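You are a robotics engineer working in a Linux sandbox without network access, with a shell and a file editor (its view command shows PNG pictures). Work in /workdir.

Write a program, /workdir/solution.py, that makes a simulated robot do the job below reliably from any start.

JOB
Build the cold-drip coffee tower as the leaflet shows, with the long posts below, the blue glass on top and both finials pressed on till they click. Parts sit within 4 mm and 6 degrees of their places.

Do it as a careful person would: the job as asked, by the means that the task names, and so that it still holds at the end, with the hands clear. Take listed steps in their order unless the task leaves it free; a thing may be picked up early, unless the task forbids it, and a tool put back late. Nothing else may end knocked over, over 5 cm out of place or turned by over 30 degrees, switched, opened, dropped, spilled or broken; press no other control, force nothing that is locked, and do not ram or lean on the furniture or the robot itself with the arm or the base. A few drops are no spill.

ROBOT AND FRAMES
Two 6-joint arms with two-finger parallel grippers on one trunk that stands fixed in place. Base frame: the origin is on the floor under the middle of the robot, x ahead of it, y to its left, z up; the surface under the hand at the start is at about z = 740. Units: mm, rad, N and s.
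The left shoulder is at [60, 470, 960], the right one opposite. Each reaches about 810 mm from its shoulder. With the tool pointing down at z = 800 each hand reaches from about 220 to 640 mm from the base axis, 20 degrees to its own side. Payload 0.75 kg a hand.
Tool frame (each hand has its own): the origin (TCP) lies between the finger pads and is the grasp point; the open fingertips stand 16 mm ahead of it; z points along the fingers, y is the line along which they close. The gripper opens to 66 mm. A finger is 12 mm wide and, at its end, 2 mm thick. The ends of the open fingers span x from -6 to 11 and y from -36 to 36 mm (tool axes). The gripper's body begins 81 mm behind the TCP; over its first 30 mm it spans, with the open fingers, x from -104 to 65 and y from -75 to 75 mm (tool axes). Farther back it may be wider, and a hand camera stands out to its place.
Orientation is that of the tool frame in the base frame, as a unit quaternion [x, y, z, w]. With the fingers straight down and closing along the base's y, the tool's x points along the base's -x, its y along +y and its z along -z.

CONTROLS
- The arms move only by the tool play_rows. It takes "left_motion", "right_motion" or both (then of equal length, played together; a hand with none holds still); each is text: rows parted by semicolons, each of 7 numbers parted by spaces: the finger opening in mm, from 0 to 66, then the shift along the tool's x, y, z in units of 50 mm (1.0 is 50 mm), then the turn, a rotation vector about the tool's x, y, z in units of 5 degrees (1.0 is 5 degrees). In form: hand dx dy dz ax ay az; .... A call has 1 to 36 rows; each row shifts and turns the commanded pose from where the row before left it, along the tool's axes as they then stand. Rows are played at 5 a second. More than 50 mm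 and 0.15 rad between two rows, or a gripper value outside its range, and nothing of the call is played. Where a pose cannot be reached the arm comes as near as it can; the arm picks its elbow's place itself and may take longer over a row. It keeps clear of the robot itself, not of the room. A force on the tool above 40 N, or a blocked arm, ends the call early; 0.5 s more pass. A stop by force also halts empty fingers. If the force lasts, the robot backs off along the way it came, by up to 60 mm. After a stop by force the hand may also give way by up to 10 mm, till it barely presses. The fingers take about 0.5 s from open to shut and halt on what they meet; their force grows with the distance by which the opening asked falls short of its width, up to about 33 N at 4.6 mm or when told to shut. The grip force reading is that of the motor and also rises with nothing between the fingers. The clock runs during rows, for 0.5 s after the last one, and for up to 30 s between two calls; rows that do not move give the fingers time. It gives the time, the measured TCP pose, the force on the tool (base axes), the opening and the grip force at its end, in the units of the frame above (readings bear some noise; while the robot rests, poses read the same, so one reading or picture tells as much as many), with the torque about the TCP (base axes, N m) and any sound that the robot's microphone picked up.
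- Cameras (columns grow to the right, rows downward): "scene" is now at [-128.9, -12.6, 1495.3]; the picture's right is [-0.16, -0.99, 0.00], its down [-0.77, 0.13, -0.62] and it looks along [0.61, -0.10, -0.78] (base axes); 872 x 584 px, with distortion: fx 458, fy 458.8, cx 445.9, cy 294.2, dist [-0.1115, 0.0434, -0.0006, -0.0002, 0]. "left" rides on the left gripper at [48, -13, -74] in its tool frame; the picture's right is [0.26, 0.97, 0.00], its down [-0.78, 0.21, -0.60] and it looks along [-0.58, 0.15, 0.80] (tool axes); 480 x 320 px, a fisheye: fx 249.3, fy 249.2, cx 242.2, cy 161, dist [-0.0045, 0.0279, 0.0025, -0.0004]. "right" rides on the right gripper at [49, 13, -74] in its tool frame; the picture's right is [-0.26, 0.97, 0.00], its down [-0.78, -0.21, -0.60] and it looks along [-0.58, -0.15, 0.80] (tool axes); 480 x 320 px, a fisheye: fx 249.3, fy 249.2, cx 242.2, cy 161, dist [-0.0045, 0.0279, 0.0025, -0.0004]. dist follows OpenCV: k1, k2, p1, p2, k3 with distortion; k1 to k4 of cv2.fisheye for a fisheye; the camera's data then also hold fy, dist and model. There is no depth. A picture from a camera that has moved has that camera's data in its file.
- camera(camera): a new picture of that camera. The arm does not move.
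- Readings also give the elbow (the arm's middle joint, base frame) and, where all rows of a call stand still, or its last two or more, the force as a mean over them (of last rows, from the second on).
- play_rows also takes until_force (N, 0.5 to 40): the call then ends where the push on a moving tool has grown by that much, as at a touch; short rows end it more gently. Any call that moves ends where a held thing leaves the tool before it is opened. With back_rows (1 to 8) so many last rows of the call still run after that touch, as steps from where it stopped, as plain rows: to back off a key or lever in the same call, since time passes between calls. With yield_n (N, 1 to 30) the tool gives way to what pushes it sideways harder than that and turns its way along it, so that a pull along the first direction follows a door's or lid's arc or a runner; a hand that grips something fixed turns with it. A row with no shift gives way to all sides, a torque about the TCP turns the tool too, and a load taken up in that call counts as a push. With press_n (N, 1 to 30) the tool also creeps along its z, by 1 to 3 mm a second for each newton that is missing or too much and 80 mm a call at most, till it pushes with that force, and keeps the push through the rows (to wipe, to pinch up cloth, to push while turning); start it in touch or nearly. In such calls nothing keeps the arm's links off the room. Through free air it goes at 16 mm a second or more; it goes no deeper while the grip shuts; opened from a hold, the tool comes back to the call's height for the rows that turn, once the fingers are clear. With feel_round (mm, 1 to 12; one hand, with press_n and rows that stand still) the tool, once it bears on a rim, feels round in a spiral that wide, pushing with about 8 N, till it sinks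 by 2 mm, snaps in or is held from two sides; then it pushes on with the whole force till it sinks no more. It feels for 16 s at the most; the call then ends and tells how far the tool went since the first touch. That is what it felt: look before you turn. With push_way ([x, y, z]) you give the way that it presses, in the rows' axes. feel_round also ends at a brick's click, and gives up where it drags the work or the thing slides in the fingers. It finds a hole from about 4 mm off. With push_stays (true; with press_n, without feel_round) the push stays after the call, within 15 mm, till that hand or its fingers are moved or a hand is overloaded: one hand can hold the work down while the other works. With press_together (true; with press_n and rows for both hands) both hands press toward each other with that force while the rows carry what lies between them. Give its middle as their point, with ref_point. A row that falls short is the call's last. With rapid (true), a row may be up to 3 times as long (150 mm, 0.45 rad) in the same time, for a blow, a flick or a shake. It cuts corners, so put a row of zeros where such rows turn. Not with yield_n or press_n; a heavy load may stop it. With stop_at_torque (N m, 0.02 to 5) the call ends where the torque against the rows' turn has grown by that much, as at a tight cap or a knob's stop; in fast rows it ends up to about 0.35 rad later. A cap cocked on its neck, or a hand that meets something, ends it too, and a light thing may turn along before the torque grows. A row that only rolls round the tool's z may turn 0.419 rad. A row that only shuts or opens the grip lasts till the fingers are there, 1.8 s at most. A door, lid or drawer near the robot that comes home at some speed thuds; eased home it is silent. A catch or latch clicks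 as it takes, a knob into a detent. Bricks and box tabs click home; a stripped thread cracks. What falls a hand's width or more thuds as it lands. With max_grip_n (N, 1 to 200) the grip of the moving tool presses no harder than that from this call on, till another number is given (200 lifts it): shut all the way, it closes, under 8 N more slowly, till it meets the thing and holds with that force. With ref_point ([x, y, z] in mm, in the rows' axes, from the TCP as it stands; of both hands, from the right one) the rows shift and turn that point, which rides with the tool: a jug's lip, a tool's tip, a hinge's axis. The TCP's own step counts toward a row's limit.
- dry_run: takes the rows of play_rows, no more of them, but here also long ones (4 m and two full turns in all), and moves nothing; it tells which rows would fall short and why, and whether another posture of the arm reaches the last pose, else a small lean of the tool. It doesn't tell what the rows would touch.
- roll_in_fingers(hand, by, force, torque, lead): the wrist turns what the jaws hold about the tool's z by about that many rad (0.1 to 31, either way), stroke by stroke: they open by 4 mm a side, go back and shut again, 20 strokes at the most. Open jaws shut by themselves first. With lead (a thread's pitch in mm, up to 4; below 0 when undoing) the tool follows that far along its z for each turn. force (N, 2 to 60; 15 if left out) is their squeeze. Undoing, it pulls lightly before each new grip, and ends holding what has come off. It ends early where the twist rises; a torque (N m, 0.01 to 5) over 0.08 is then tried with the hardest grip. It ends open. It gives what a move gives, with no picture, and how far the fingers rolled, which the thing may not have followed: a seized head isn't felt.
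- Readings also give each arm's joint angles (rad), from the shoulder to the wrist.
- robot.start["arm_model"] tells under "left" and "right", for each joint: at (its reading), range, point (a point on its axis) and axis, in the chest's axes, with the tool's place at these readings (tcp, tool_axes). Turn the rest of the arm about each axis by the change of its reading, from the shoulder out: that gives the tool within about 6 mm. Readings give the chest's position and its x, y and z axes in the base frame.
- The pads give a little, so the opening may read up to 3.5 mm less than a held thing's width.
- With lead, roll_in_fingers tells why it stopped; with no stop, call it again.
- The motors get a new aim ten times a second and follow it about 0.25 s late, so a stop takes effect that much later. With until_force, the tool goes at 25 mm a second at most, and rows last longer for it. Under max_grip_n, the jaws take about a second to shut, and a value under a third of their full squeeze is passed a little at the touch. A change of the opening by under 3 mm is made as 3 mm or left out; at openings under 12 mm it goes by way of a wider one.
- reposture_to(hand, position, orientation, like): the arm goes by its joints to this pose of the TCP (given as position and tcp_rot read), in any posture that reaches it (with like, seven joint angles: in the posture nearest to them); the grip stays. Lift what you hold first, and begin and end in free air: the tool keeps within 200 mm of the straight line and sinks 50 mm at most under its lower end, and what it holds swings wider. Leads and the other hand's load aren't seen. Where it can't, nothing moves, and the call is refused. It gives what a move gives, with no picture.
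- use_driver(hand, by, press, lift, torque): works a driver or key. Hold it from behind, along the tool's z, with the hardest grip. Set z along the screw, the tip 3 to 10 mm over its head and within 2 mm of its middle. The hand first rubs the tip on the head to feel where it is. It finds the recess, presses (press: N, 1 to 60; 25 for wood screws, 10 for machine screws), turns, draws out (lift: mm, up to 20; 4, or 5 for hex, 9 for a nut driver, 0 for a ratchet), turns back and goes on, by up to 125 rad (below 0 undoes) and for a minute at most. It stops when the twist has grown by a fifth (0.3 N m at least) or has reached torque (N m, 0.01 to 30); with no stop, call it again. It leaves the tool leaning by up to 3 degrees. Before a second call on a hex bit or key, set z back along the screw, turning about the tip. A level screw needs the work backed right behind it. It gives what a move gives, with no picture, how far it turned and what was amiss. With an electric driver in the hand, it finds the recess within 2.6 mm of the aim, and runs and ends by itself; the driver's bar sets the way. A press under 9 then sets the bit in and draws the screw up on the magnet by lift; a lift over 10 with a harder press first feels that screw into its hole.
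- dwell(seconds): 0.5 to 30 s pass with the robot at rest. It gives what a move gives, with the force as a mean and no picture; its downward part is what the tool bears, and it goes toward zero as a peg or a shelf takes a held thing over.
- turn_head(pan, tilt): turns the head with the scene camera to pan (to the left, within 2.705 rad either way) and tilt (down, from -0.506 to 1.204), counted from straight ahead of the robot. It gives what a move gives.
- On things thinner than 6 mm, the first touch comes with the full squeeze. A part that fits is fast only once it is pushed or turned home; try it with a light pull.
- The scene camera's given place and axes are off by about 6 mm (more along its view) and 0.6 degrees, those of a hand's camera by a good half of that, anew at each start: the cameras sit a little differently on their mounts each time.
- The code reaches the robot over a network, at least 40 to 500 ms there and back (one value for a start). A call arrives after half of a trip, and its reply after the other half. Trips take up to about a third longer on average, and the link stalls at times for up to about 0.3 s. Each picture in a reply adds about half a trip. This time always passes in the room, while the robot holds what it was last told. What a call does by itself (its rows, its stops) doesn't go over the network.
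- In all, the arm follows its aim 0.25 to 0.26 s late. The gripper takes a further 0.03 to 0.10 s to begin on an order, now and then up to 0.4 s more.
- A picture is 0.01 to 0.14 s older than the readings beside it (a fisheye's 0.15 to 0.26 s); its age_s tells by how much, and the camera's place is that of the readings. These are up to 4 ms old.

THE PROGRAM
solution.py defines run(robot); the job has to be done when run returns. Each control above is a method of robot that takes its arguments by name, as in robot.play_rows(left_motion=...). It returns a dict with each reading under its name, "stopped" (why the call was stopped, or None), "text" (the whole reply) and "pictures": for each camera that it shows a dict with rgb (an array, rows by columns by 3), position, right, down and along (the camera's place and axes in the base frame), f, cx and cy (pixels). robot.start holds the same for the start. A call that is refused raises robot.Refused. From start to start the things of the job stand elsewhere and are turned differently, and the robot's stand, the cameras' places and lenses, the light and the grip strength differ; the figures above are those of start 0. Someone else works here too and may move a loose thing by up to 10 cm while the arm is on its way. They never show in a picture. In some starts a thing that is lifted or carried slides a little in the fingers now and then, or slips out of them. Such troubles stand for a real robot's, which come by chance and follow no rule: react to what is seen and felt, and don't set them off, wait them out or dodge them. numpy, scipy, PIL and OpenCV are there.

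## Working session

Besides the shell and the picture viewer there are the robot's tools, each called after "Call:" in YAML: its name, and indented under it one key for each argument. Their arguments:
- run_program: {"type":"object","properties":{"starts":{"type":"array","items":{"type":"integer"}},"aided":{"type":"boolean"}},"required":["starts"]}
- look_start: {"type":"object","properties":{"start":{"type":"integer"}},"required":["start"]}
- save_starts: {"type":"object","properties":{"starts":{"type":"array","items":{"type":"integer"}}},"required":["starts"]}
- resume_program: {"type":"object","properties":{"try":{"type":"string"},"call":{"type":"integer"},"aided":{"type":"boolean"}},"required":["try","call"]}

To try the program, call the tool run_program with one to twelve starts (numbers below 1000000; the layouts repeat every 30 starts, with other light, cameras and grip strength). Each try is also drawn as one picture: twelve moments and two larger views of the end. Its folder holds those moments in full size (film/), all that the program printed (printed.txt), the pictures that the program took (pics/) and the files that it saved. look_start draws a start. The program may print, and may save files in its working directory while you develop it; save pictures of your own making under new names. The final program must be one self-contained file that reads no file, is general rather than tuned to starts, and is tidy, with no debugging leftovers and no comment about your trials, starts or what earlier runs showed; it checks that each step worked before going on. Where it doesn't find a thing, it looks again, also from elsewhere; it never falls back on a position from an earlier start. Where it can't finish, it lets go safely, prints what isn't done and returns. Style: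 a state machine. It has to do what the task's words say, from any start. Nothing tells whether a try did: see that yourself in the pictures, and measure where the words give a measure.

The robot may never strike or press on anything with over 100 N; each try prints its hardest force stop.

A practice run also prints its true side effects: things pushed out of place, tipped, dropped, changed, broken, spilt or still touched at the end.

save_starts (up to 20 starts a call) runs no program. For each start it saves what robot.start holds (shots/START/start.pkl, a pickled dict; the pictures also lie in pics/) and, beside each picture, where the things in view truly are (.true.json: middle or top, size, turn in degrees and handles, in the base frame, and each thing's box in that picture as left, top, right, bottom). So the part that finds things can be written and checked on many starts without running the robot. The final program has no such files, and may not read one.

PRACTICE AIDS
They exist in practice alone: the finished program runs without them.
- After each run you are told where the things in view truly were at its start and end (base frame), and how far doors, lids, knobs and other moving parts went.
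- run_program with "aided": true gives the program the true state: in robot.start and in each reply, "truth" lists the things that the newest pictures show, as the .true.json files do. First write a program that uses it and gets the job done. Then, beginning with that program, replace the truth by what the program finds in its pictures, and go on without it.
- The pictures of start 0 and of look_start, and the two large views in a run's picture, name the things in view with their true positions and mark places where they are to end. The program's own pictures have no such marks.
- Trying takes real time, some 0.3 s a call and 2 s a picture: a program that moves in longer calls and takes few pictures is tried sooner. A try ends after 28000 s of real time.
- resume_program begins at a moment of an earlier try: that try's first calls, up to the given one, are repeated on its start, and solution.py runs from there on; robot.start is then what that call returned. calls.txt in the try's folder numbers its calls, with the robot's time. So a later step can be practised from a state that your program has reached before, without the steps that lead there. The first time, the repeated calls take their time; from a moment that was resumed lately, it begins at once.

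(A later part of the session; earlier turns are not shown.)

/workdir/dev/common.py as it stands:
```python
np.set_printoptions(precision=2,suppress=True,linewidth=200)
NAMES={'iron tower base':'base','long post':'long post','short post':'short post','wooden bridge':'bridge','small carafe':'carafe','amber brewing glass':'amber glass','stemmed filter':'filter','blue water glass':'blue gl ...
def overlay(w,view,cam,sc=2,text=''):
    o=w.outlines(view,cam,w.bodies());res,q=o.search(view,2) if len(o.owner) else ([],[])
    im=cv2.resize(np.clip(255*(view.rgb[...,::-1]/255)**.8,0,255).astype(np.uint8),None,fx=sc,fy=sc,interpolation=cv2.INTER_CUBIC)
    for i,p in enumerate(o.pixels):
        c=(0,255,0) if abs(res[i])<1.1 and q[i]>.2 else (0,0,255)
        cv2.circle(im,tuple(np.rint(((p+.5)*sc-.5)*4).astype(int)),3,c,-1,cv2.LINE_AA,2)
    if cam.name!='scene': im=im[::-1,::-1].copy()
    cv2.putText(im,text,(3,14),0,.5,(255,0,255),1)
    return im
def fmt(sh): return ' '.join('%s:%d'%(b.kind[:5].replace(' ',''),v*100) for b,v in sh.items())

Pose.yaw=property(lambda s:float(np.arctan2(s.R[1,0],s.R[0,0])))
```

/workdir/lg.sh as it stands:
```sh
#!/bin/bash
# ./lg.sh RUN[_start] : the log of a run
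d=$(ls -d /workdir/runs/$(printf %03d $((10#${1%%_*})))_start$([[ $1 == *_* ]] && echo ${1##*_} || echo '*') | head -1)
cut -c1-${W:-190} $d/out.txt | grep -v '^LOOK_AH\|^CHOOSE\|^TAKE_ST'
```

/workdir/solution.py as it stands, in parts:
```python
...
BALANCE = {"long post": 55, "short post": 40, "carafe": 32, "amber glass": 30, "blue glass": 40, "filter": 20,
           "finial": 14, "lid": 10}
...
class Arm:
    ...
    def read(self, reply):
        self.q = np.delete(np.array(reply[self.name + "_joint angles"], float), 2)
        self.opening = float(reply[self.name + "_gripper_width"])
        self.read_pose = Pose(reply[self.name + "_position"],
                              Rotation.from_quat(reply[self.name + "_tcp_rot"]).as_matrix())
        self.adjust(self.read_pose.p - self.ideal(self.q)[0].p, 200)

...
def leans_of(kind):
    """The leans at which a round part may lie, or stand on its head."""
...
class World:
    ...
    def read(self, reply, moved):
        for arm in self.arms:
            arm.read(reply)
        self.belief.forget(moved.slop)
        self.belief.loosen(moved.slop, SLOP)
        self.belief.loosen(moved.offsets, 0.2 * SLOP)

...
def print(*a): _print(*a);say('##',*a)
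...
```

```bash
cd /workdir && cat src/40_bodies* && cat build.sh && cat dev/tail.py
```

```text
# ---------------------------------------------------------------- what is believed about arms, cameras and parts

class Belief:
    """One Gaussian over the errors of the arms, the cameras and the parts' poses; each owns a slot of it."""

    def __init__(self):
        self.mean, self.cov = np.zeros(0), np.zeros((0, 0))

    def slot(self, sigmas):
        first = len(self.mean)
        self.mean = np.r_[self.mean, np.zeros(len(sigmas))]
        self.cov = block_diag(self.cov, np.diag(np.square(sigmas)))
        return slice(first, len(self.mean))

    def forget(self, slot):
        self.mean[slot] = self.cov[slot] = self.cov[:, slot] = 0

    def loosen(self, slot, sigmas, axes=None):
        root = np.diag(sigmas) if axes is None else axes * sigmas
        self.cov[slot, slot] += root @ root.T

    def columns(self, slot, block):
        matrix = np.zeros((6, len(self.mean)))
        matrix[:, slot] = block
        return matrix


class Part:
    """A part whose pose is kept relative to its carrier: another part, an arm, or nothing (the table)."""

    def __init__(self, kind, belief):
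        self.kind, self.shape, self.belief = kind, SHAPES[kind], belief
        self.slot = belief.slot(np.zeros(6))
        self.anchor = self.carrier = None
        self.doubted = True          # a hand's camera has yet to see it where it is believed to be
        self.trace = np.array([225.0, -60.0, TABLE])        # where it was last surely seen, or the deck would hide it

    @property
    def known(self):
        return self.anchor is not None and (self.carrier is None or self.carrier.known)

    @property
    def local(self):
        return self.anchor.nudged(self.belief.mean[self.slot])

    @property
    def pose(self):
        return self.carrier.pose * self.local if self.carrier else self.local

    @property
    def middle(self):
        return self.pose.out(self.shape.middle)

    def doubt(self):
        if not self.doubted:
            self.doubted, self.trace = True, np.r_[self.middle[:2], TABLE]

    def forget(self):
        self.doubt()
        self.anchor = self.carrier = None

    def put(self, pose, sigmas, carrier=None):
        """Believes the part to be at this pose in the carrier's frame."""
        self.anchor, self.carrier = pose, carrier
        self.belief.forget(self.slot)
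        self.loosen(sigmas)

    def loosen(self, sigmas):
        """Allows for a shift and turn along the carrier's axes; a held part turns about the pads."""
        pivot = PAD - self.local.p if isinstance(self.carrier, Arm) else np.zeros(3)
        self.belief.loosen(self.slot, sigmas, lever(pivot))

    def motion(self):
        """How the part moves with each number of the belief."""
        if not self.carrier:
            return self.belief.columns(self.slot, lever(self.pose.p))
        return self.carrier.motion() + self.belief.columns(self.slot, lever(self.pose.p, self.carrier.pose.R))


class Finger:
    kind = "finger"

    def __init__(self, arm, side):
        self.arm, self.side, self.shape, self.slot = arm, side, FINGERS[side], None

    @property
    def pose(self):
        return self.arm.pose * Pose((0, self.side * self.arm.opening / 2 + self.arm.pad[1], 0))

    def motion(self):
        return self.arm.motion() + self.arm.belief.columns(self.arm.jaw, np.r_[self.arm.pose.R[:, 1], 0, 0, 0][:, None])


class HeadCamera:
    name = "scene"

    def __init__(self, belief):
        self.belief = belief
        self.slot = belief.slot([4, 4, 7, 0.008, 0.008, 0.008])
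        self.given = self.white = None

    def register(self, view):
        self.given = view.given

    @property
    def pose(self):
        return self.given * Pose().nudged(self.belief.mean[self.slot])

    def motion(self):
        return self.belief.columns(self.slot, lever(self.pose.p, self.given.R))


class HandCamera:
    def __init__(self, arm, picture):
        self.arm, self.name, self.belief, self.slot = arm, arm.name, arm.belief, arm.slot
        self.mount = arm.ideal(arm.q)[0].inverse() * View(picture).given
        self.error = self.belief.slot([3.2, 3.2, 3.2, 0.005, 0.005, 0.005])
        self.told, self.count = self.mount, 0        # the mount as the pictures tell it on average
        self.white = None

    def register(self, view):
        """Follows the joints' creep since the last reading, which the picture's own pose tells."""
        tool = self.arm.ideal(self.arm.q)[0]
        self.count += 1
        self.told = self.told.nudged(self.told.twist_to(tool.inverse() * view.given) / self.count)
        self.arm.adjust(tool.twist_to(view.given * self.told.inverse()), 30)

    @property
    def local(self):
        return self.mount.nudged(self.belief.mean[self.error])

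    @property
    def pose(self):
        return self.arm.pose * self.local

    def motion(self):
        return self.arm.motion() + self.belief.columns(self.error, lever(self.pose.p, self.arm.pose.R))


PAD = np.array([2.5, 0.0, 6.0])       # middle of the pads in the tool frame
NAIL = np.array([9.6, 0.0, 15.3])     # the corner of the fingers' ends that is lowest when the hand leans
WIDE = 66.0
UPPER_ARM = np.array([59.55, 0.0, 300.0])
FOREARM, HAND = 300.0, 199.7
LIMITS = np.array([[-3.0, -1.75, 0.42, -3.0, -1.75, -3.0], [3.0, 1.2, 2.9, 3.0, 2.1, 3.0]])
SLOP = np.full(6, 0.0007)
TURN_LEVER = np.array([1, 1, 1, 500, 500, 500])       # weighs the turn of a twist against its shift

# Balls that cover the hand (x, y, z, radius in the tool frame), and a finger from its pad outward.
HAND_BALLS = np.array([(0, 0, -122, 38), (0, 0, -160, 36), (0, 0, -200, 44), (-87, 0, -122, 33), (-50, 0, -135, 24),
                       (55, 13, -84, 14), (38, 13, -92, 12)]
                      + [(x, y, -92, 20) for x in (-12, 19) for y in (-60, -30, 0, 30, 60)], float)
FINGER_BALLS = np.array([(3.4, 1, 11, 5), (2.5, 4, 1, 8.5), (1, 7, -12, 12.5), (6, 13, -30, 14), (-10, 10, -30, 12),
                         (15, 16, -50, 16), (-12, 15, -52, 18), (0, 18, -70, 22)], float)
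LINK_RADII = np.array([50, 40, 38, 42, 55, 42, 36, 40, 46], float)


class Arm:
    """An arm's joints as read, and the model that tells where its hand truly is."""

    known = True

    def __init__(self, name, belief, start):
        self.name, self.belief = name, belief
        self.side = -1 if name == "left" else 1
        self.shoulder = np.array([60.0, -470.0 * self.side, 960.0])
        self.stand = belief.slot([2.5, 2.5, 2, 0.004, 0.004, 0.003])
        self.offsets = belief.slot([0.012, 0.009, 0.009, 0.035, 0.022, 0.03])
        self.slop = belief.slot(SLOP)
        self.slot = slice(self.stand.start, self.slop.stop)
        self.jaw = belief.slot([0.7])
        self.q = self.opening = self.read_pose = None
        self.read(start)
        self.fingers = [Finger(self, side) for side in (-1, 1)]
        self.camera = HandCamera(self, start["pictures"][name])
        self.held = None
        self.calibrated = False

    def read(self, reply):
        self.q = np.delete(np.array(reply[self.name + "_joint angles"], float), 2)
        self.opening = float(reply[self.name + "_gripper_width"])
        self.read_pose = Pose(reply[self.name + "_position"],
                              Rotation.from_quat(reply[self.name + "_tcp_rot"]).as_matrix())
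        self.adjust(self.read_pose.p - self.ideal(self.q)[0].p, 200)

    def adjust(self, twist, damping):
        """Corrects the joints' readings so that the tool makes this small shift, or shift and turn."""
        scale = TURN_LEVER[:len(twist)]
        rates = self.jacobian(self.q)[:len(twist)] * scale[:, None]
        self.q = self.q + np.linalg.solve(rates.T @ rates + damping ** 2 * np.eye(6), rates.T @ (twist * scale))

    def jacobian(self, q):
        tool, points, axes = self.ideal(q)
        return np.c_[np.cross(axes, tool.p - points), axes].T

    def ideal(self, q):
        """The tool's pose in a faultless arm, with a point on each joint's axis and that axis."""
        s = self.side
        upper = about_z(s * q[0]) @ about_y(q[1])
        fore = upper @ about_y(q[2])
        wrist = fore @ about_z(s * q[3]) @ about_y(q[4])
        elbow = self.shoulder + upper @ UPPER_ARM
        centre = elbow + FOREARM * fore[:, 2]
        return (Pose(centre + HAND * wrist[:, 2], wrist @ about_z(s * q[5])),
                np.array([self.shoulder, self.shoulder, elbow, centre, centre, centre]),
                np.array([s * UP, upper[:, 1], upper[:, 1], s * fore[:, 2], wrist[:, 1], s * wrist[:, 2]]))

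    def errors(self):
        mean = self.belief.mean
        stand = Pose(self.shoulder).nudged(mean[self.stand]) * Pose(-self.shoulder)
        return stand, mean[self.offsets] + mean[self.slop]

    def tool(self, q):
        stand, offsets = self.errors()
        return stand * self.ideal(q + offsets)[0]

    def joints(self, pose, near=None):
        """The readings at which the tool truly has this pose, or None if it is out of reach."""
        stand, offsets = self.errors()
        pose = stand.inverse() * pose
        x, y, z = pose.p - HAND * pose.R[:, 2] - self.shoulder
        far, upper = length((x, y, z)), length(UPPER_ARM)
        if not 50 < far < upper + FOREARM:
            return None
        crook, bearing = np.arctan2(UPPER_ARM[0], UPPER_ARM[2]), np.arctan2(y, x)
        lift = np.arctan2(np.hypot(x, y), z) - np.arccos((far ** 2 + upper ** 2 - FOREARM ** 2) / (2 * far * upper))
        bend = np.arccos((far ** 2 - upper ** 2 - FOREARM ** 2) / (2 * upper * FOREARM))
        m = (about_z(bearing) @ about_y(lift + bend)).T @ pose.R
        wrist = np.array([self.side * np.arctan2(m[1, 2], m[0, 2]), np.arccos(np.clip(m[2, 2], -1, 1)),
                          self.side * np.arctan2(m[2, 1], -m[2, 0])])
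        if abs(wrap(wrist[0] - (0 if near is None else near[3]))) > np.pi / 2:
            wrist = wrap(wrist * (1, -1, 1) + (np.pi, 0, np.pi))
        q = np.r_[self.side * bearing, lift - crook, bend + crook, wrist] - offsets
        return q if (LIMITS[0] < q).all() and (q < LIMITS[1]).all() else None

    @property
    def pose(self):
        return self.tool(self.q)

    @property
    def pad(self):
        return PAD + (0, self.belief.mean[self.jaw][0], 0)

    def bearing(self, point):
        return float(np.arctan2(point[1] - self.shoulder[1], point[0] - self.shoulder[0]))

    def motion(self):
        _, points, axes = self.ideal(self.q + self.errors()[1])
        turns = np.c_[np.cross(points, axes), axes].T
        return self.belief.columns(self.slot, np.c_[lever(self.shoulder), turns, turns])

    def balls(self, q, opening):
        """Balls (x, y, z, radius) that cover the links, then the hand, then the fingers."""
        stand, offsets = self.errors()
        tool, points, _ = self.ideal(q + offsets)
        links = np.vstack([np.linspace(points[1], points[2], 5), np.linspace(points[2], points[3], 6)[1:-1]])
        local = np.vstack([HAND_BALLS * (1, self.side, 1, 1)]
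                          + [(FINGER_BALLS + (0, opening / 2, 0, 0)) * (1, side, 1, 1) for side in (-1, 1)])
        return np.c_[stand.out(np.vstack([links, tool.out(local[:, :3])])), np.r_[LINK_RADII, local[:, 3]]]
#!/bin/bash
# ./build.sh [extra python lines]  -> development build;  ./build.sh final -> final build
cd /workdir
if [ "$1" = final ]; then cat src/*.py > solution.py; else cat src/*.py dev/common.py dev/tail.py > solution.py; echo -e "$1" >> solution.py; fi
python3 -m py_compile solution.py && wc -l solution.py; rm -rf __pycache__

# ======== development only
import pickle,time,os,traceback
np.set_printoptions(precision=1,suppress=True,linewidth=200)
OUT=open('out.txt','w')
def say(*a): _print(*a,file=OUT,flush=True)
_print=print
def print(*a): _print(*a);say('##',*a)
class Proxy:
    def __init__(s,robot):
        s.robot=robot;s.start=robot.start;s.Refused=robot.Refused;s.n=0;s.truth=None;s.clock=0;s.last=None
    def __getattr__(s,name):
        def call(**k):
            r=getattr(s.robot,name)(**k);s.n+=1
            if r.get('truth') is not None: s.truth=r['truth']
            s.clock=r.get('clock',s.clock)
            if name!='camera': s.last=r
            ex={a:v for a,v in r.items() if not a.startswith(('left_','right_','chest','head','text','truth','pictures','clock','stops so','taken')) and 'allow' not in a and v is not None}
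            if ex: say('   extra',s.n,ex)
            return r
        return call
def state_of(j):
    w=j.world;B=w.parts+w.arms;ix=lambda b:None if b is None else B.index(b);pr=lambda p:None if p is None else (p.p,p.R)
    return dict(mean=w.belief.mean.copy(),cov=w.belief.cov.copy(),parts=[(pr(p.anchor),ix(p.carrier)) for p in w.parts],
        arms=[(a.q,a.opening,ix(a.held),a.calibrated,pr(a.camera.mount),a.camera.white) for a in w.arms],told=[(pr(a.camera.told),a.camera.count) for a in w.arms],head=(pr(w.head.given),w.head.white),doubted=[p.doubted for p in w.parts],clicked=[ix(p) for p in j.tower.clicked],more=(j.setbacks,j.tries,None,[v.heard for v in j.servos.values()]),trace=[p.trace for p in w.parts],searched=[(ix(v.part),v.spot,v.sight) for v in j.searched],
        built=[ix(p) for p in j.tower.built],servos=[(pr(v.aim),v.grip,v.way,(v.lag.belief.mean.copy(),v.lag.belief.cov.copy())) for v in j.servos.values()],
        job=(ix(j.part),ix(j.arm),j.hold and (HOLDS[j.part.kind]+FALLEN_HOLDS.get(j.part.kind,[])).index(j.hold),pr(j.stop),pr(j.spin),j.side))
def restore(j,S):
    w=j.world;B=w.parts+w.arms;ob=lambda i:None if i is None else B[i];po=lambda p:None if p is None else Pose(*p)
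    w.belief.mean,w.belief.cov=S['mean'].copy(),S['cov'].copy()
    for p,(a,c) in zip(w.parts,S['parts']): p.anchor,p.carrier=po(a),ob(c)
    for a,(q,o,h,c,m,wh) in zip(w.arms,S['arms']): a.q,a.opening,a.held,a.calibrated,a.camera.mount,a.camera.white=q,o,ob(h),c,po(m),wh
    w.head.given,w.head.white=po(S['head'][0]),S['head'][1];j.tower.built=[ob(i) for i in S['built']]
    for v,(a,g,way,lead) in zip(j.servos.values(),S['servos']): v.aim,v.grip,v.way,(v.lag.belief.mean,v.lag.belief.cov)=po(a),g,way,lead
    p,a,h,st,sp,j.side=S['job'];j.part,j.arm,j.stop,j.spin=ob(p),ob(a),po(st),po(sp);j.hold=None if h is None else (HOLDS[j.part.kind]+FALLEN_HOLDS.get(j.part.kind,[]))[h]
    for v in j.servos.values(): b=v.lag.belief;b.mean,b.cov=b.mean[:20].copy(),b.cov[:20,:20].copy()
    for a,(t,c) in zip(w.arms,S.get('told',[])): a.camera.told,a.camera.count=po(t),c
    for p,d in zip(w.parts,S.get('doubted',[])): p.doubted=d
    j.tower.clicked={ob(i) for i in S.get('clicked',[])}
    if 'more' in S:
        j.setbacks,j.tries,_,H=S['more']
        for v,h in zip(j.servos.values(),H): v.heard=h
    for p,t in zip(w.parts,S.get('trace',[])): p.trace=t
    j.searched=[Visit(ob(v[0]),v[1],v[-1]) for v in S.get('searched',[])]
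    if 'backdrop' in S: w.backdrop,w.bare_table=S['backdrop'],S['bare'];w.beyond=cKDTree(S.get('beyond',S['backdrop']))
def keep(name,obj):
    os.makedirs('dump',exist_ok=True);pickle.dump(obj,open('dump/'+name+'.pkl','wb'))
STATES='survey take_stock comb look_ahead choose approach grasp carry set_down align insert withdraw press tamp release inspect recover regain finish give_up'.split()
_follow=Servo.follow
MOVES=[];DROP={};STATE=[''];DROPS={}
_send=Servo.send
def send(s,poses,**k):
    q0=s.arm.q.copy();a0=s.aim
    try:
        d=DROP.get('armed')
        if d and s.arm.held and len(poses)>3 and (d[0]=='carry')==(STATE[0]=='carry') and STATE[0] in('grasp','carry'):
            DROP['armed']=None;i=1+int(d[1]*(min(len(poses),12)-3));p=s.arm.held;w=s.arm.opening
            rows=[];aim=s.aim
            for n,pose in enumerate(poses[:i+2]+poses[i+1:i+2]*2):
                st=aim.inverse()*pose;aim=pose;rows.append(' '.join('%.4f'%v for v in (0 if n<i else min(66,w+12),*st.p/50,*turn_vector(st.R)/(5*DEGREE))))
            r=s.robot.play_rows(**{s.arm.name+'_motion':';'.join(rows)});s.aim=aim;s.world.read(r,s.arm);s.grip=0;_send(s,[aim]*2);s.way*=0
            say('## INJECTED DROP of',p.kind,'from',p.pose.p);DROP['show']=p.kind
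            raise Trouble('injected drop')
        _send(s,poses,**k)
    finally: MOVES.append(dict(n=s.robot.n,arm=s.arm.name,q0=q0,q=s.arm.q.copy(),aim0=(a0.p,a0.R),poses=[(p.p,p.R) for p in poses],way=s.way.copy(),held=s.arm.held and s.arm.held.kind,opt=k,F=s.robot.last.get(s.arm.name+'_wrist_force'),T=s.robot.last.get(s.arm.name+'_wrist_torque')))
Servo.send=send
def follow(s,postures,*a,**k):
    try: _follow(s,postures,*a,**k)
    finally:
        MOVES[-1]['goal']=postures[-1];want=s.arm.tool(postures[-1]);r=s.robot.last;h=s.arm.name
        say('   %d %.0fs mv %s to %s err %s dq %s F %s w %.1f g %.0f'%(s.robot.n,s.robot.clock,h[0].upper(),want.p.round(),s.arm.pose.p-want.p,((s.arm.q-postures[-1])*1e3).round().astype(int),np.round(r.get(h+'_wrist_force',0)).astype(int),s.arm.opening,r.get(h+'_grip_force',0)))
Servo.follow=follow
_seek=World.seek
def seek(w,part,view,cam,share,sig):
    p0=part.pose;r=_seek(w,part,view,cam,share,sig);t=p0.twist_to(part.pose)
    if r>share: say('      seek %s %d -> %d moved %s turned %.1f'%(part.kind,100*share,100*r,t[:3],np.degrees(length(t[3:]))))
    return r
World.seek=seek
_find=World.find
def find(w,part,view,cam,share,fallen):
    if cam.name=='scene' and part.kind in BLIND and not part.known and (part.kind not in('bridge','finial') or sum(p.known for p in w.parts if p.kind==part.kind)): return share
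    was=part.known and part.pose.p;t0=time.process_time();r=_find(w,part,view,cam,share,fallen)
    if w.bare_table is not None: say('      find',part.kind,cam.name,'fallen',fallen,'was',was,'%d -> %d'%(100*share,100*r),r>share and (part.pose.p,round(np.degrees(part.pose.lean))),'cpu %.1f'%(time.process_time()-t0))
    return r
World.find=find
_push=Servo.push;PUSH=[]
def push(s,t,n):
    try: _push(s,t,n)
    finally:
        f=unit(t.R[:,2]*(1,1,0));A=np.array([f,np.cross(UP,f),UP])
        if n and not PUSH: PUSH.append(t.p)
        T=[u for u in s.robot.truth or [] if u['centre'][2]>820 and length(np.array(u['centre'][:2])-t.p[:2])<45]
        if len(PUSH)<2: PUSH.append({u['name']:np.array(u['centre']) for u in T})
        o=PUSH[0] if len(PUSH)==2 else t.p
        say('   %d push %d'%(s.robot.n,n),'aim',A@(t.p-o),'at',A@(s.arm.pose.p-o),'F',A@s.robot.last[s.arm.name+'_wrist_force'],'w',s.arm.opening,' '.join('%s%s/%d'%(u['name'][0],(A@(u['centre']-PUSH[-1].get(u['name'],0))).round().astype(int),u['tilt']) for u in T))
        if not n: PUSH.clear()
Servo.push=push
class Dev(Job):
    def __init__(s,robot):
        super().__init__(robot)
        for n in STATES+[n for n in MORE if hasattr(s,n)]:
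            if hasattr(s,n): setattr(s,n,s.wrap(n,getattr(s,n)))
    def wrap(s,n,f):
        def g():
            if len(s.tower.built)>=STOP_AT and n=='take_stock': return None
            if STOP_AT==0.5 and n=='look_ahead':
                T=s.robot.truth;print('found',[(p.kind[:5],p.middle.round().astype(int).tolist()) for p in s.world.parts[6:]]);return None
            info='';STATE[0]=n
            if n=='grasp' and len(s.tower.built) in DROPS and s.part.kind==s.tower.kind: DROP['armed']=DROPS.pop(len(s.tower.built))
            if n=='approach': info='%s %s pitch %.0f w %.0f side %s stop %s at %s'%(s.part.kind,s.arm.name,np.degrees(np.arccos(-s.hold.tool.R[2,2])),s.hold.width,s.side,s.stop and s.stop.p,s.part.pose.p)
            say('%s [%d] call %d t %.0f real %.0f %s'%(n.upper(),len(s.tower.built),s.robot.n,s.robot.clock,time.time()-T0,info))
            keep('s%03d_%s'%(s.robot.n,n),dict(state_of(s),backdrop=s.world.backdrop,bare=s.world.bare_table,beyond=s.world.beyond.data))
            r=f()
            if n=='survey':
                for a in s.world.arms: say('  ',a.name,'offsets',s.world.belief.mean[a.offsets]*1e3,'pad',a.pad)
                say('  ',[(p.kind[:5],p.pose.p[:2].round().tolist()) if p.known else p.kind for p in s.world.parts])
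            if n=='inspect' and s.part.known: say('   seated',s.part.kind,s.part.local.p-s.tower_place.p,'lean %.1f'%np.degrees(s.part.local.lean))
            return r
        return g
    def let_go(s,*a,**k):
        s.tower_place=s.tower.place(s.side or 0);return super().let_go(*a,**k)
    def snap(s,cam):
        S=state_of(s);v=super().snap(cam);keep('v%03d'%s.robot.n,dict(S,cam=cam.name,truth=s.robot.truth));return v
    def look(s,cam,*a,**k):
        v,sh=super().look(cam,*a,**k);n=s.robot.n;p=s.part;t=''
        if p is not None and p.known:
            t='%s %d'%(p.kind[:5],100*sh.get(p,-.01))
            if p.carrier in s.world.arms and s.spin is not None and len(s.tower.built)<13:
                g=s.goal();M=p.motion()-s.world.base.motion();M=lever(-p.pose.p)@M;sg=np.sqrt(np.diag(M@s.world.belief.cov@M.T))
                t+=' off %s (%.1f) sig %s lean %.1f inhand %s'%(p.pose.p-g.p,offset_of(p,p.pose,g)[0],sg[:3],np.degrees(p.pose.lean),(p.local*s.hold.tool).p if p.kind=='bridge' else p.local.out((0,0,STYLES[p.kind].height))-s.arm.pad)
            T=[u for u in s.robot.truth or [] if NAMES.get(u['name'])==p.kind]
            if T:
                c=p.pose.out(p.shape.middle);u=min(T,key=lambda u:length(u['centre']-c));t+=' | err %s tilt %s'%(c-u['centre'],u['tilt'])
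        if DROP.get('show') and cam.name=='scene': kind=DROP.pop('show');say('## rest',[(u['centre'],u['tilt']) for u in s.robot.truth or [] if NAMES.get(u['name'])==kind])
        bad={b:x for b,x in sh.items() if x<.6}
        say('   %d look %s %s | mean %d of %d %s'%(n,cam.name[0].upper(),t,100*np.mean(list(sh.values()) or [0]),len(sh),fmt(bad)))
        if OVERLAYS: os.makedirs('ov',exist_ok=True);cv2.imwrite('ov/%03d.jpg'%n,overlay(s.world,v,cam,1 if cam.name=='scene' else 2,str(n)),[1,88])
        return v,sh
BLIND=();NDROPS=0;SEED=0;DROPSTEPS=range(13);MORE=[];STOP_AT=99;OVERLAYS=True;RESUME=None;T0=time.time()
def run(robot):
    try:
        p=Proxy(robot)
        if RESUME:
            d,name=RESUME;p.start=pickle.load(open('/workdir/runs/%s/dump/start.pkl'%d,'rb'));j=Dev(p);p.n=int(name[1:4]);restore(j,pickle.load(open('/workdir/runs/%s/dump/%s.pkl'%(d,name),'rb')))
            j.survey=getattr(j,name[5:]);j.tower_place=j.tower.place(j.side or 0)
        else: j=Dev(p)
        if NDROPS and not RESUME:
            R=np.random.default_rng(int(abs(p.start['left_position'][0]*10+p.start['right_position'][1]*1000))+SEED)
            for i in R.choice(DROPSTEPS,NDROPS,replace=False): DROPS[int(i)]=('carry' if R.random()<.7 else 'grasp',R.random())
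            say('## drops',DROPS)
        keep('start',p.start);j.run()
    except Exception: say(traceback.format_exc());raise
    finally: keep('moves',MOVES)
    say('END real %.0f'%(time.time()-T0),os.getcwd(),os.path.exists('/workdir/src'))
```

```bash
cd /workdir && export OMP_NUM_THREADS=1 && cat src/25_parts* && python3 ov.py 048_start10 3 1 21 22 24 r24 2>&1 | tail -3; cat ov.py
```

```text
SPAN = 68.0          # from the tower's axis to a post's
PLATE = 20.5         # top of the base plate
PIN = 17.2           # length of a pin of the base
BRIDGE = 12.0        # thickness of a bridge
LONG, LONG_TENON = 105.5, 29.5       # a long post up to its shoulder, and its tenon
SHORT, SHORT_TENON = 71.8, 23.2
FOOT = 20.6          # length of a glass's foot, which hangs through the bridge
RACK = 9.7           # top of the peg board
PEGS = (-75.0, -25.0, 25.0, 75.0)


def post(shoulder, tenon):
    height = shoulder + tenon
    return 0, 0, [(0, 0, BRASS), (9.6, 0, BRASS), (9.6, 21.8, BRASS), (9.55, 21.8, WALNUT), (9.55, shoulder, WALNUT),
                  (4.9, shoulder, BEECH), (4.9, height - 1.4, BEECH), (3.5, height, BEECH), (0, height, BEECH)]


def glass(radius, height, stuff):
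    return 0, 0, [(0, 0, BRASS), (19.3, 0, BRASS), (20.8, 1.5, BRASS), (20.8, 3, stuff), (20.8, FOOT, stuff),
                  (radius, FOOT, stuff), (radius, height, stuff), (radius - 3, height, stuff),
                  (radius - 3, FOOT + 3, stuff), (0, FOOT + 3, stuff)]


def pin(x, z, height, stuff):
    return x, 0, [(4.75, z, stuff), (4.75, z + height - 1, stuff), (3.75, z + height, stuff), (0, z + height, stuff)]


def finger(side):
    tip = [(x, y, 15.2) for x in (-1.45, 8.3) for y in (0.1, 1.8)]
    waist = [(-16.2, 4.25, -25), (16.4, 3.8, -25), (-16.2, 10.95, -25), (16.4, 19.5, -25)]
    root = [(-26, y, -39) for y in (7, 18)] + [(x, y, -80) for x in (-30, 22) for y in (8.5, 29)]
    knuckle = [(17.6 + 10.8 * np.cos(a), y, -50.3 + 10.8 * np.sin(a)) for a in np.arange(8) * np.pi / 4
               for y in (6.5, 27)]
    blocks = [(tip + waist, BLACK), (waist + root, UNSEEN), (knuckle, UNSEEN)]
    return Shape(blocks=[(np.array(corners) * (1, side, 1), stuff) for corners, stuff in blocks], spacing=1.5)


SHAPES = {
    "base": Shape([pin(-SPAN, PLATE, PIN, BRASS), pin(SPAN, PLATE, PIN, BRASS),
                   (0, 0, [(r, PLATE + z, BRASS) for r, z in (
                       (34.55, 0), (34.55, 5.7), (33.55, 6.7), (32.85, 6.7), (31.85, 5.7), (31.85, 0))])],
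                  [(slab(94.9, 54.95, 3.2, PLATE - 1.6, 15.3) + slab(93.3, 53.35, 3.2, PLATE, 13.7)[1::2], IRON)],
                  spacing=2.5),
    "board": Shape([pin(x, RACK, 14, BEECH) for x in PEGS], [(slab(99.8, 29.7, 0, RACK), BEECH)], spacing=4),
    "long post": Shape([post(LONG, LONG_TENON)]),
    "short post": Shape([post(SHORT, SHORT_TENON)]),
    "bridge": Shape([(0, 0, [(r, z, WALNUT) for r, z in (
                        (24, 0.4), (35.3, 0.4), (35.3, BRIDGE - 0.4), (24, BRIDGE - 0.4), (24, 0.4))])],
                    [(slab(25.8, 13.7, 0.2, BRIDGE - 0.2, x=x), WALNUT) for x in (-56.8, 56.8)], spacing=2.5),
    "carafe": Shape([(0, 0, [(r, z, CLEAR) for r, z in (
                        (0, 0), (27.5, 0), (29.2, 1.7), (29.2, 46), (29.8, 48.3), (21.9, 65.1), (22.85, 76), (0, 76))])],
                    spacing=2.5, vague=1.0),
    "amber glass": Shape([glass(27.5, 58, AMBER)], vague=0.5),
    "blue glass": Shape([glass(28.95, 80, BLUE)], vague=0.5),
    "filter": Shape([(0, 0, [(0, 0, STEEL), (17.3, 0, STEEL), (17.3, 3.2, STEEL), (2.9, 3.2, STEEL), (2.9, 53.9, BLACK),
                             (6.7, 53.9, BLACK), (6.7, 67, BLACK), (5.7, 68, BLACK), (0, 68, BLACK)])], spacing=1.5),
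    "finial": Shape([(0, 0, [(r, z, BRASS) for r, z in (
                        (0, 0), (9.1, 0), (9.7, 0.7), (9.7, 12), (10.55, 17.9), (10.55, 21.7), (8.65, 24), (0, 24))])],
                    spacing=1.5),
    "lid": Shape([(0, 0, [(0, 0, WALNUT), (25, 0, WALNUT), (26, 7.9, WALNUT), (29.7, 7.9, WALNUT), (29.7, 11.5, WALNUT),
                          (6.5, 11.5, WALNUT), (6.5, 22.9, BRASS), (8.6, 22.9, BRASS), (8.6, 29.3, BRASS),
                          (7.1, 30, BRASS), (0, 30, BRASS)])]),
}
# Height of the centre of gravity of the parts that can topple.
BALANCE = {"long post": 55, "short post": 40, "carafe": 32, "amber glass": 30, "blue glass": 40, "filter": 20,
           "finial": 14, "lid": 10}
FINGERS = {side: finger(side) for side in (-1, 1)}
    d=sorted(glob.glob('/workdir/runs/%03d_start%s'%(int(sys.argv[1].split('_')[0]),(sys.argv[1].split('_')+['*'])[1])))[0];cols=int(sys.argv[2]);sc=float(sys.argv[3]);ims=[]
      ~~~~~~~~~~~~~~~~~~~~~~~~~~~~~~~~~~~~~~~~~~~~~~~~~~~~~~~~~~~~~~~~~~~~~~~~~~~~~~~~~~~~~~~~~~~~~~~~~~~~~~~~~~~~~~~~~~^^^
IndexError: list index out of range
import sys,glob,cv2,numpy as np
# ov.py run cols scale n1 n2 ...   (rN = raw picture)
d=sorted(glob.glob('/workdir/runs/%03d_start%s'%(int(sys.argv[1].split('_')[0]),(sys.argv[1].split('_')+['*'])[1])))[0];cols=int(sys.argv[2]);sc=float(sys.argv[3]);ims=[]
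for n in sys.argv[4:]:
    if n[0]=='r':
        f=[f for f in sorted(glob.glob(d+'/pics/*.png')) if '/000_' not in f][::-1][[int(f[-7:-4]) for f in sorted(glob.glob(d+'/dump/v*.pkl'))][::-1].index(int(n[1:]))];im=cv2.imread(f)
        if 'scene' not in f: im=cv2.resize((255*(im[::-1,::-1]/255.)**.8).astype(np.uint8),None,fx=2,fy=2,interpolation=cv2.INTER_CUBIC)
    elif n[0]=='f': im=cv2.imread(sorted(glob.glob(d+'/film/*'))[int(n[1:])])
    else: im=cv2.imread(d+'/ov/%03d.jpg'%int(n))
    ims.append(cv2.resize(im,(int(960*sc),int(640*sc)),interpolation=cv2.INTER_AREA))
while len(ims)%cols: ims.append(ims[0]*0)
cv2.imwrite('/workdir/pics/a.png',np.vstack([np.hstack(ims[i:i+cols]) for i in range(0,len(ims),cols)]))
```

```bash
cd /workdir && export OMP_NUM_THREADS=1 && python3 ov.py 48_10 2 0.9 21 22 24 r24 2>&1 | tail -3
```

```text
(no output)
```

View /workdir/pics/a.png

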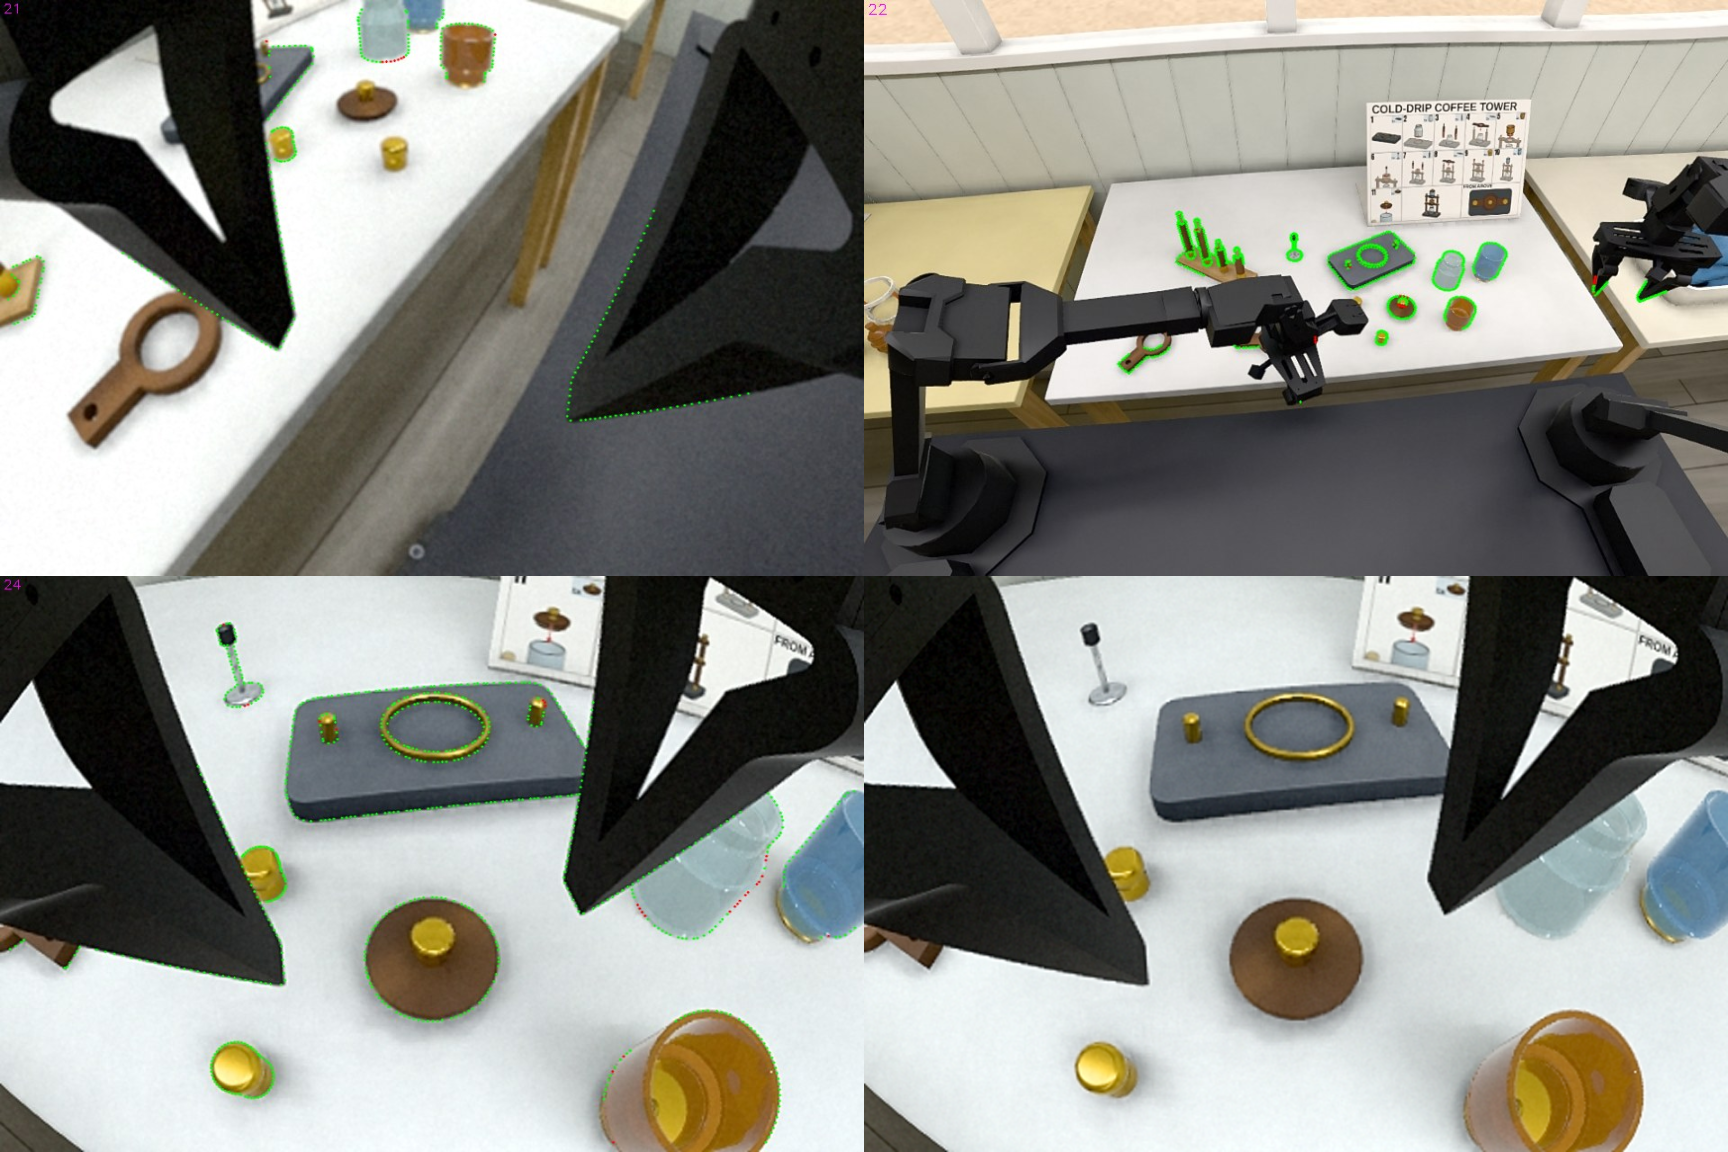

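```bash
cd /workdir && export OMP_NUM_THREADS=1 && cat dev/t24.py dev/t20.py dev/ed.py; grep -n "TOPPLED" src/*.py | head; python3 - <<'E'
import sys
exec(open('/workdir/solution.py').read().split('# ======== development only')[0])
for k in BALANCE: print(k,np.degrees(leans_of(k)).round())
E
```

```text
from rp import *
r,kind=sys.argv[1:3];ims=[]
for n in map(int,sys.argv[3:]):
    j,c,v=at(r,n);w=j.world;p=j.part if j.part.kind.startswith(kind) else [p for p in w.parts if p.kind.startswith(kind)][0]
    p.anchor=p.carrier=None;w.fit(v,c);t0=time.time()
    s=w.find(p,v,c,0,True)
    T=[u for u in j.truth or [] if NAMES.get(u['name'])==p.kind]
    print(n,c.name,'share %.2f'%s,p.known and (p.middle,round(np.degrees(p.pose.lean)),round(np.degrees(np.arctan2(p.pose.R[1,2],p.pose.R[0,2])))),[(u['centre'],u['tilt']) for u in T],'%.1fs'%(time.time()-t0),flush=True)
    ims.append(cv2.resize(overlay(w,v,c,2,str(n)),(600,400),interpolation=cv2.INTER_AREA))
grid(ims,3)
from rp import *
def load(r,name):
    d=rundir(r);j=Job(Dummy(pickle.load(open(d+'/dump/start.pkl','rb'))));restore(j,pickle.load(open(d+'/dump/'+name+'.pkl','rb')));return j
if __name__=='__main__':
  for name in ('s019_look_ahead','s186_choose','s230_choose'):
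    j=load('36_12',name);P=j.planner
    for p in j.loose():
        if p.kind=='short post':
            T=P.takings(p);print(name,p.pose.p,[(a.name,round(np.degrees(np.arccos(-h.tool.R[2,2]))),round(c,1)) for (a,h),c in T.items()])
            o,seat,e=j.tower.outlook(p.kind,j.loose());T=P.takings(p,o);print('    later',[(a.name,round(np.degrees(np.arccos(-h.tool.R[2,2]))),round(c,1)) for (a,h),c in T.items()])
    if name>'s2':
        S=P.settings(p,j.tower.seat(1),j.tower.step.entry) if 0 else P.settings([p for p in j.loose() if p.kind=='short post'][0],j.tower.seat(j.tower.open_sides()[0]),j.tower.step.entry)
        print('settings',[(a.name,round(np.degrees(np.arccos(-h.tool.R[2,2]))),round(c,1)) for (a,h),c in S.items()])
def sub(p,a,b,n=1):
    p='/workdir/'+p;s=open(p).read(); assert s.count(a)>=1,(p,a); open(p,'w').write(s.replace(a,b) if n==0 else s.replace(a,b,n))
def between(p,a,b,new):
    p='/workdir/'+p;s=open(p).read();i=s.index(a);j=s.index(b,i) if b else len(s);open(p,'w').write(s[:i]+new+s[j:])
M,SH,PA,V,B,W,P,D,J=('src/%s.py'%n for n in '10_math 20_shapes 25_parts 30_view 40_bodies 45_world 50_plan 55_drive 60_job'.split())
src/50_plan.py:7:TOPPLED = 0.7        # the lean from which a part counts as lying
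src/50_plan.py:272:        holds = FALLEN_HOLDS if part.kind in BALANCE and part.pose.lean > TOPPLED else HOLDS
src/50_plan.py:307:        for arm in self.world.arms * (part.pose.lean > TOPPLED):
src/50_plan.py:337:        leans = [lean for lean in leans_of(part.kind) if lean < 3] + [TOPPLED + 0.02] * (part.kind == "lid")
src/60_job.py:281:        if self.stop.lean > TOPPLED:
src/60_job.py:478:        if not part.carrier and part.pose.lean > TOPPLED:
long post [90.]
short post [90.]
carafe [ 89. 180.]
amber glass [ 90. 180.  71.]
blue glass [ 90. 180.]
filter [99.]
finial [ 87. 180.]
lid [180. 140.]
```

```bash
cd /workdir && W=150 ./lg.sh 48_13 | grep -v ' mv \|seek' | sed -n 8,80p
```

```text
   left offsets [-27.1  -6.5   5.7  76.4  25.3  -4.7] pad [2.5 0.1 6. ]
   right offsets [-17.2  -1.6  -2.5  79.5  -2.7  -7.4] pad [ 2.5 -0.   6. ]
   [('base', [452.0, -264.0]), ('board', [531.0, 44.0]), ('long ', [552.0, 116.0]), ('long ', [538.0, 68.0]), ('short', [524.0, 20.0]), ('short', [511
   19 look S  | mean 93 of 14 
      find filter scene fallen True was False 0 -> 100 (array([ 231.4, -354.4,  740. ]), 0) cpu 0.2
COMB [0] call 19 t 43 real 74 
   21 look R  | mean 98 of 6 
      find bridge right fallen True was False 0 -> 100 (array([220.9, 125.4, 740. ]), 0) cpu 0.3
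      find lid right fallen True was False 0 -> 0 False cpu 9.8
      find finial right fallen True was False 0 -> 100 (array([200. , -18.4, 740. ]), 0) cpu 0.1
      find filter right fallen True was [ 231.5 -354.2  740. ] 0 -> 0 False cpu 15.0
   22 look S  | mean 95 of 13 
      find filter scene fallen True was [ 231.7 -354.4  740. ] 100 -> 100 False cpu 0.0
COMB [0] call 22 t 48 real 139 
   24 look R  | mean 98 of 9 
      find lid right fallen True was False 0 -> 0 False cpu 9.8
      find filter right fallen True was [ 231.7 -354.4  740. ] 0 -> 0 False cpu 14.7
   26 look S  | mean 95 of 16 
      find filter scene fallen True was [ 231.8 -354.4  740. ] 100 -> 100 False cpu 0.0
COMB [0] call 26 t 107 real 206 
   28 look R  | mean 98 of 13 
      find lid right fallen True was False 0 -> 0 False cpu 11.8
      find filter right fallen True was [ 231.8 -354.5  740. ] 0 -> 0 False cpu 17.5
   30 look S  | mean 95 of 16 
      find filter scene fallen True was [ 231.9 -354.5  740. ] 100 -> 100 False cpu 0.0
COMB [0] call 30 t 146 real 282 
   32 look R  | mean 99 of 8 
      find lid right fallen True was False 0 -> 0 False cpu 8.5
      find filter right fallen True was [ 231.9 -354.5  740. ] 0 -> 0 False cpu 13.5
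   33 look S  | mean 96 of 12 
      find filter scene fallen True was [ 232.  -354.5  740. ] 99 -> 99 False cpu 0.0
COMB [0] call 33 t 152 real 338 
   35 look R  | mean 97 of 9 
      find lid right fallen True was False 0 -> 0 False cpu 7.3
      find filter right fallen True was [ 231.9 -354.4  740. ] 0 -> 0 False cpu 17.3
   36 look S  | mean 93 of 16 
      find filter scene fallen True was [ 232.  -354.5  740. ] 100 -> 100 False cpu 0.0
COMB [0] call 36 t 179 real 396 
   38 look L  | mean 98 of 10 
      find lid left fallen True was False 0 -> 0 False cpu 7.5
      find filter left fallen True was [ 232.  -354.5  740. ] 0 -> 0 False cpu 24.6
   39 look S  | mean 89 of 15 finge:50 finge:46
      find filter scene fallen True was [ 232.  -354.4  740. ] 99 -> 99 False cpu 0.0
COMB [0] call 39 t 210 real 469 
   41 look R  | mean 99 of 11 
      find lid right fallen True was False 0 -> 0 False cpu 9.0
      find filter right fallen True was [ 232.  -354.3  740. ] 100 -> 100 False cpu 0.0
   42 look S  | mean 96 of 13 
COMB [0] call 42 t 245 real 498 
   44 look L  | mean 97 of 12 
      find lid left fallen True was False 0 -> 0 False cpu 11.0
   45 look S  | mean 95 of 15 
COMB [0] call 45 t 259 real 535 
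   47 look R  | mean 93 of 6 
      find lid right fallen True was False 0 -> 92 (array([ 425.3, -443.7,  740. ]), 0) cpu 0.2
   48 look S  | mean 94 of 16 
## found [('bridg', [386, 147, 746]), ('bridg', [222, 126, 746]), ('blue ', [585, -341, 780]), ('caraf', [543, -469, 778]), ('amber', [306, -216, 769]
END real 549 /workdir/runs/048_start13 True
```

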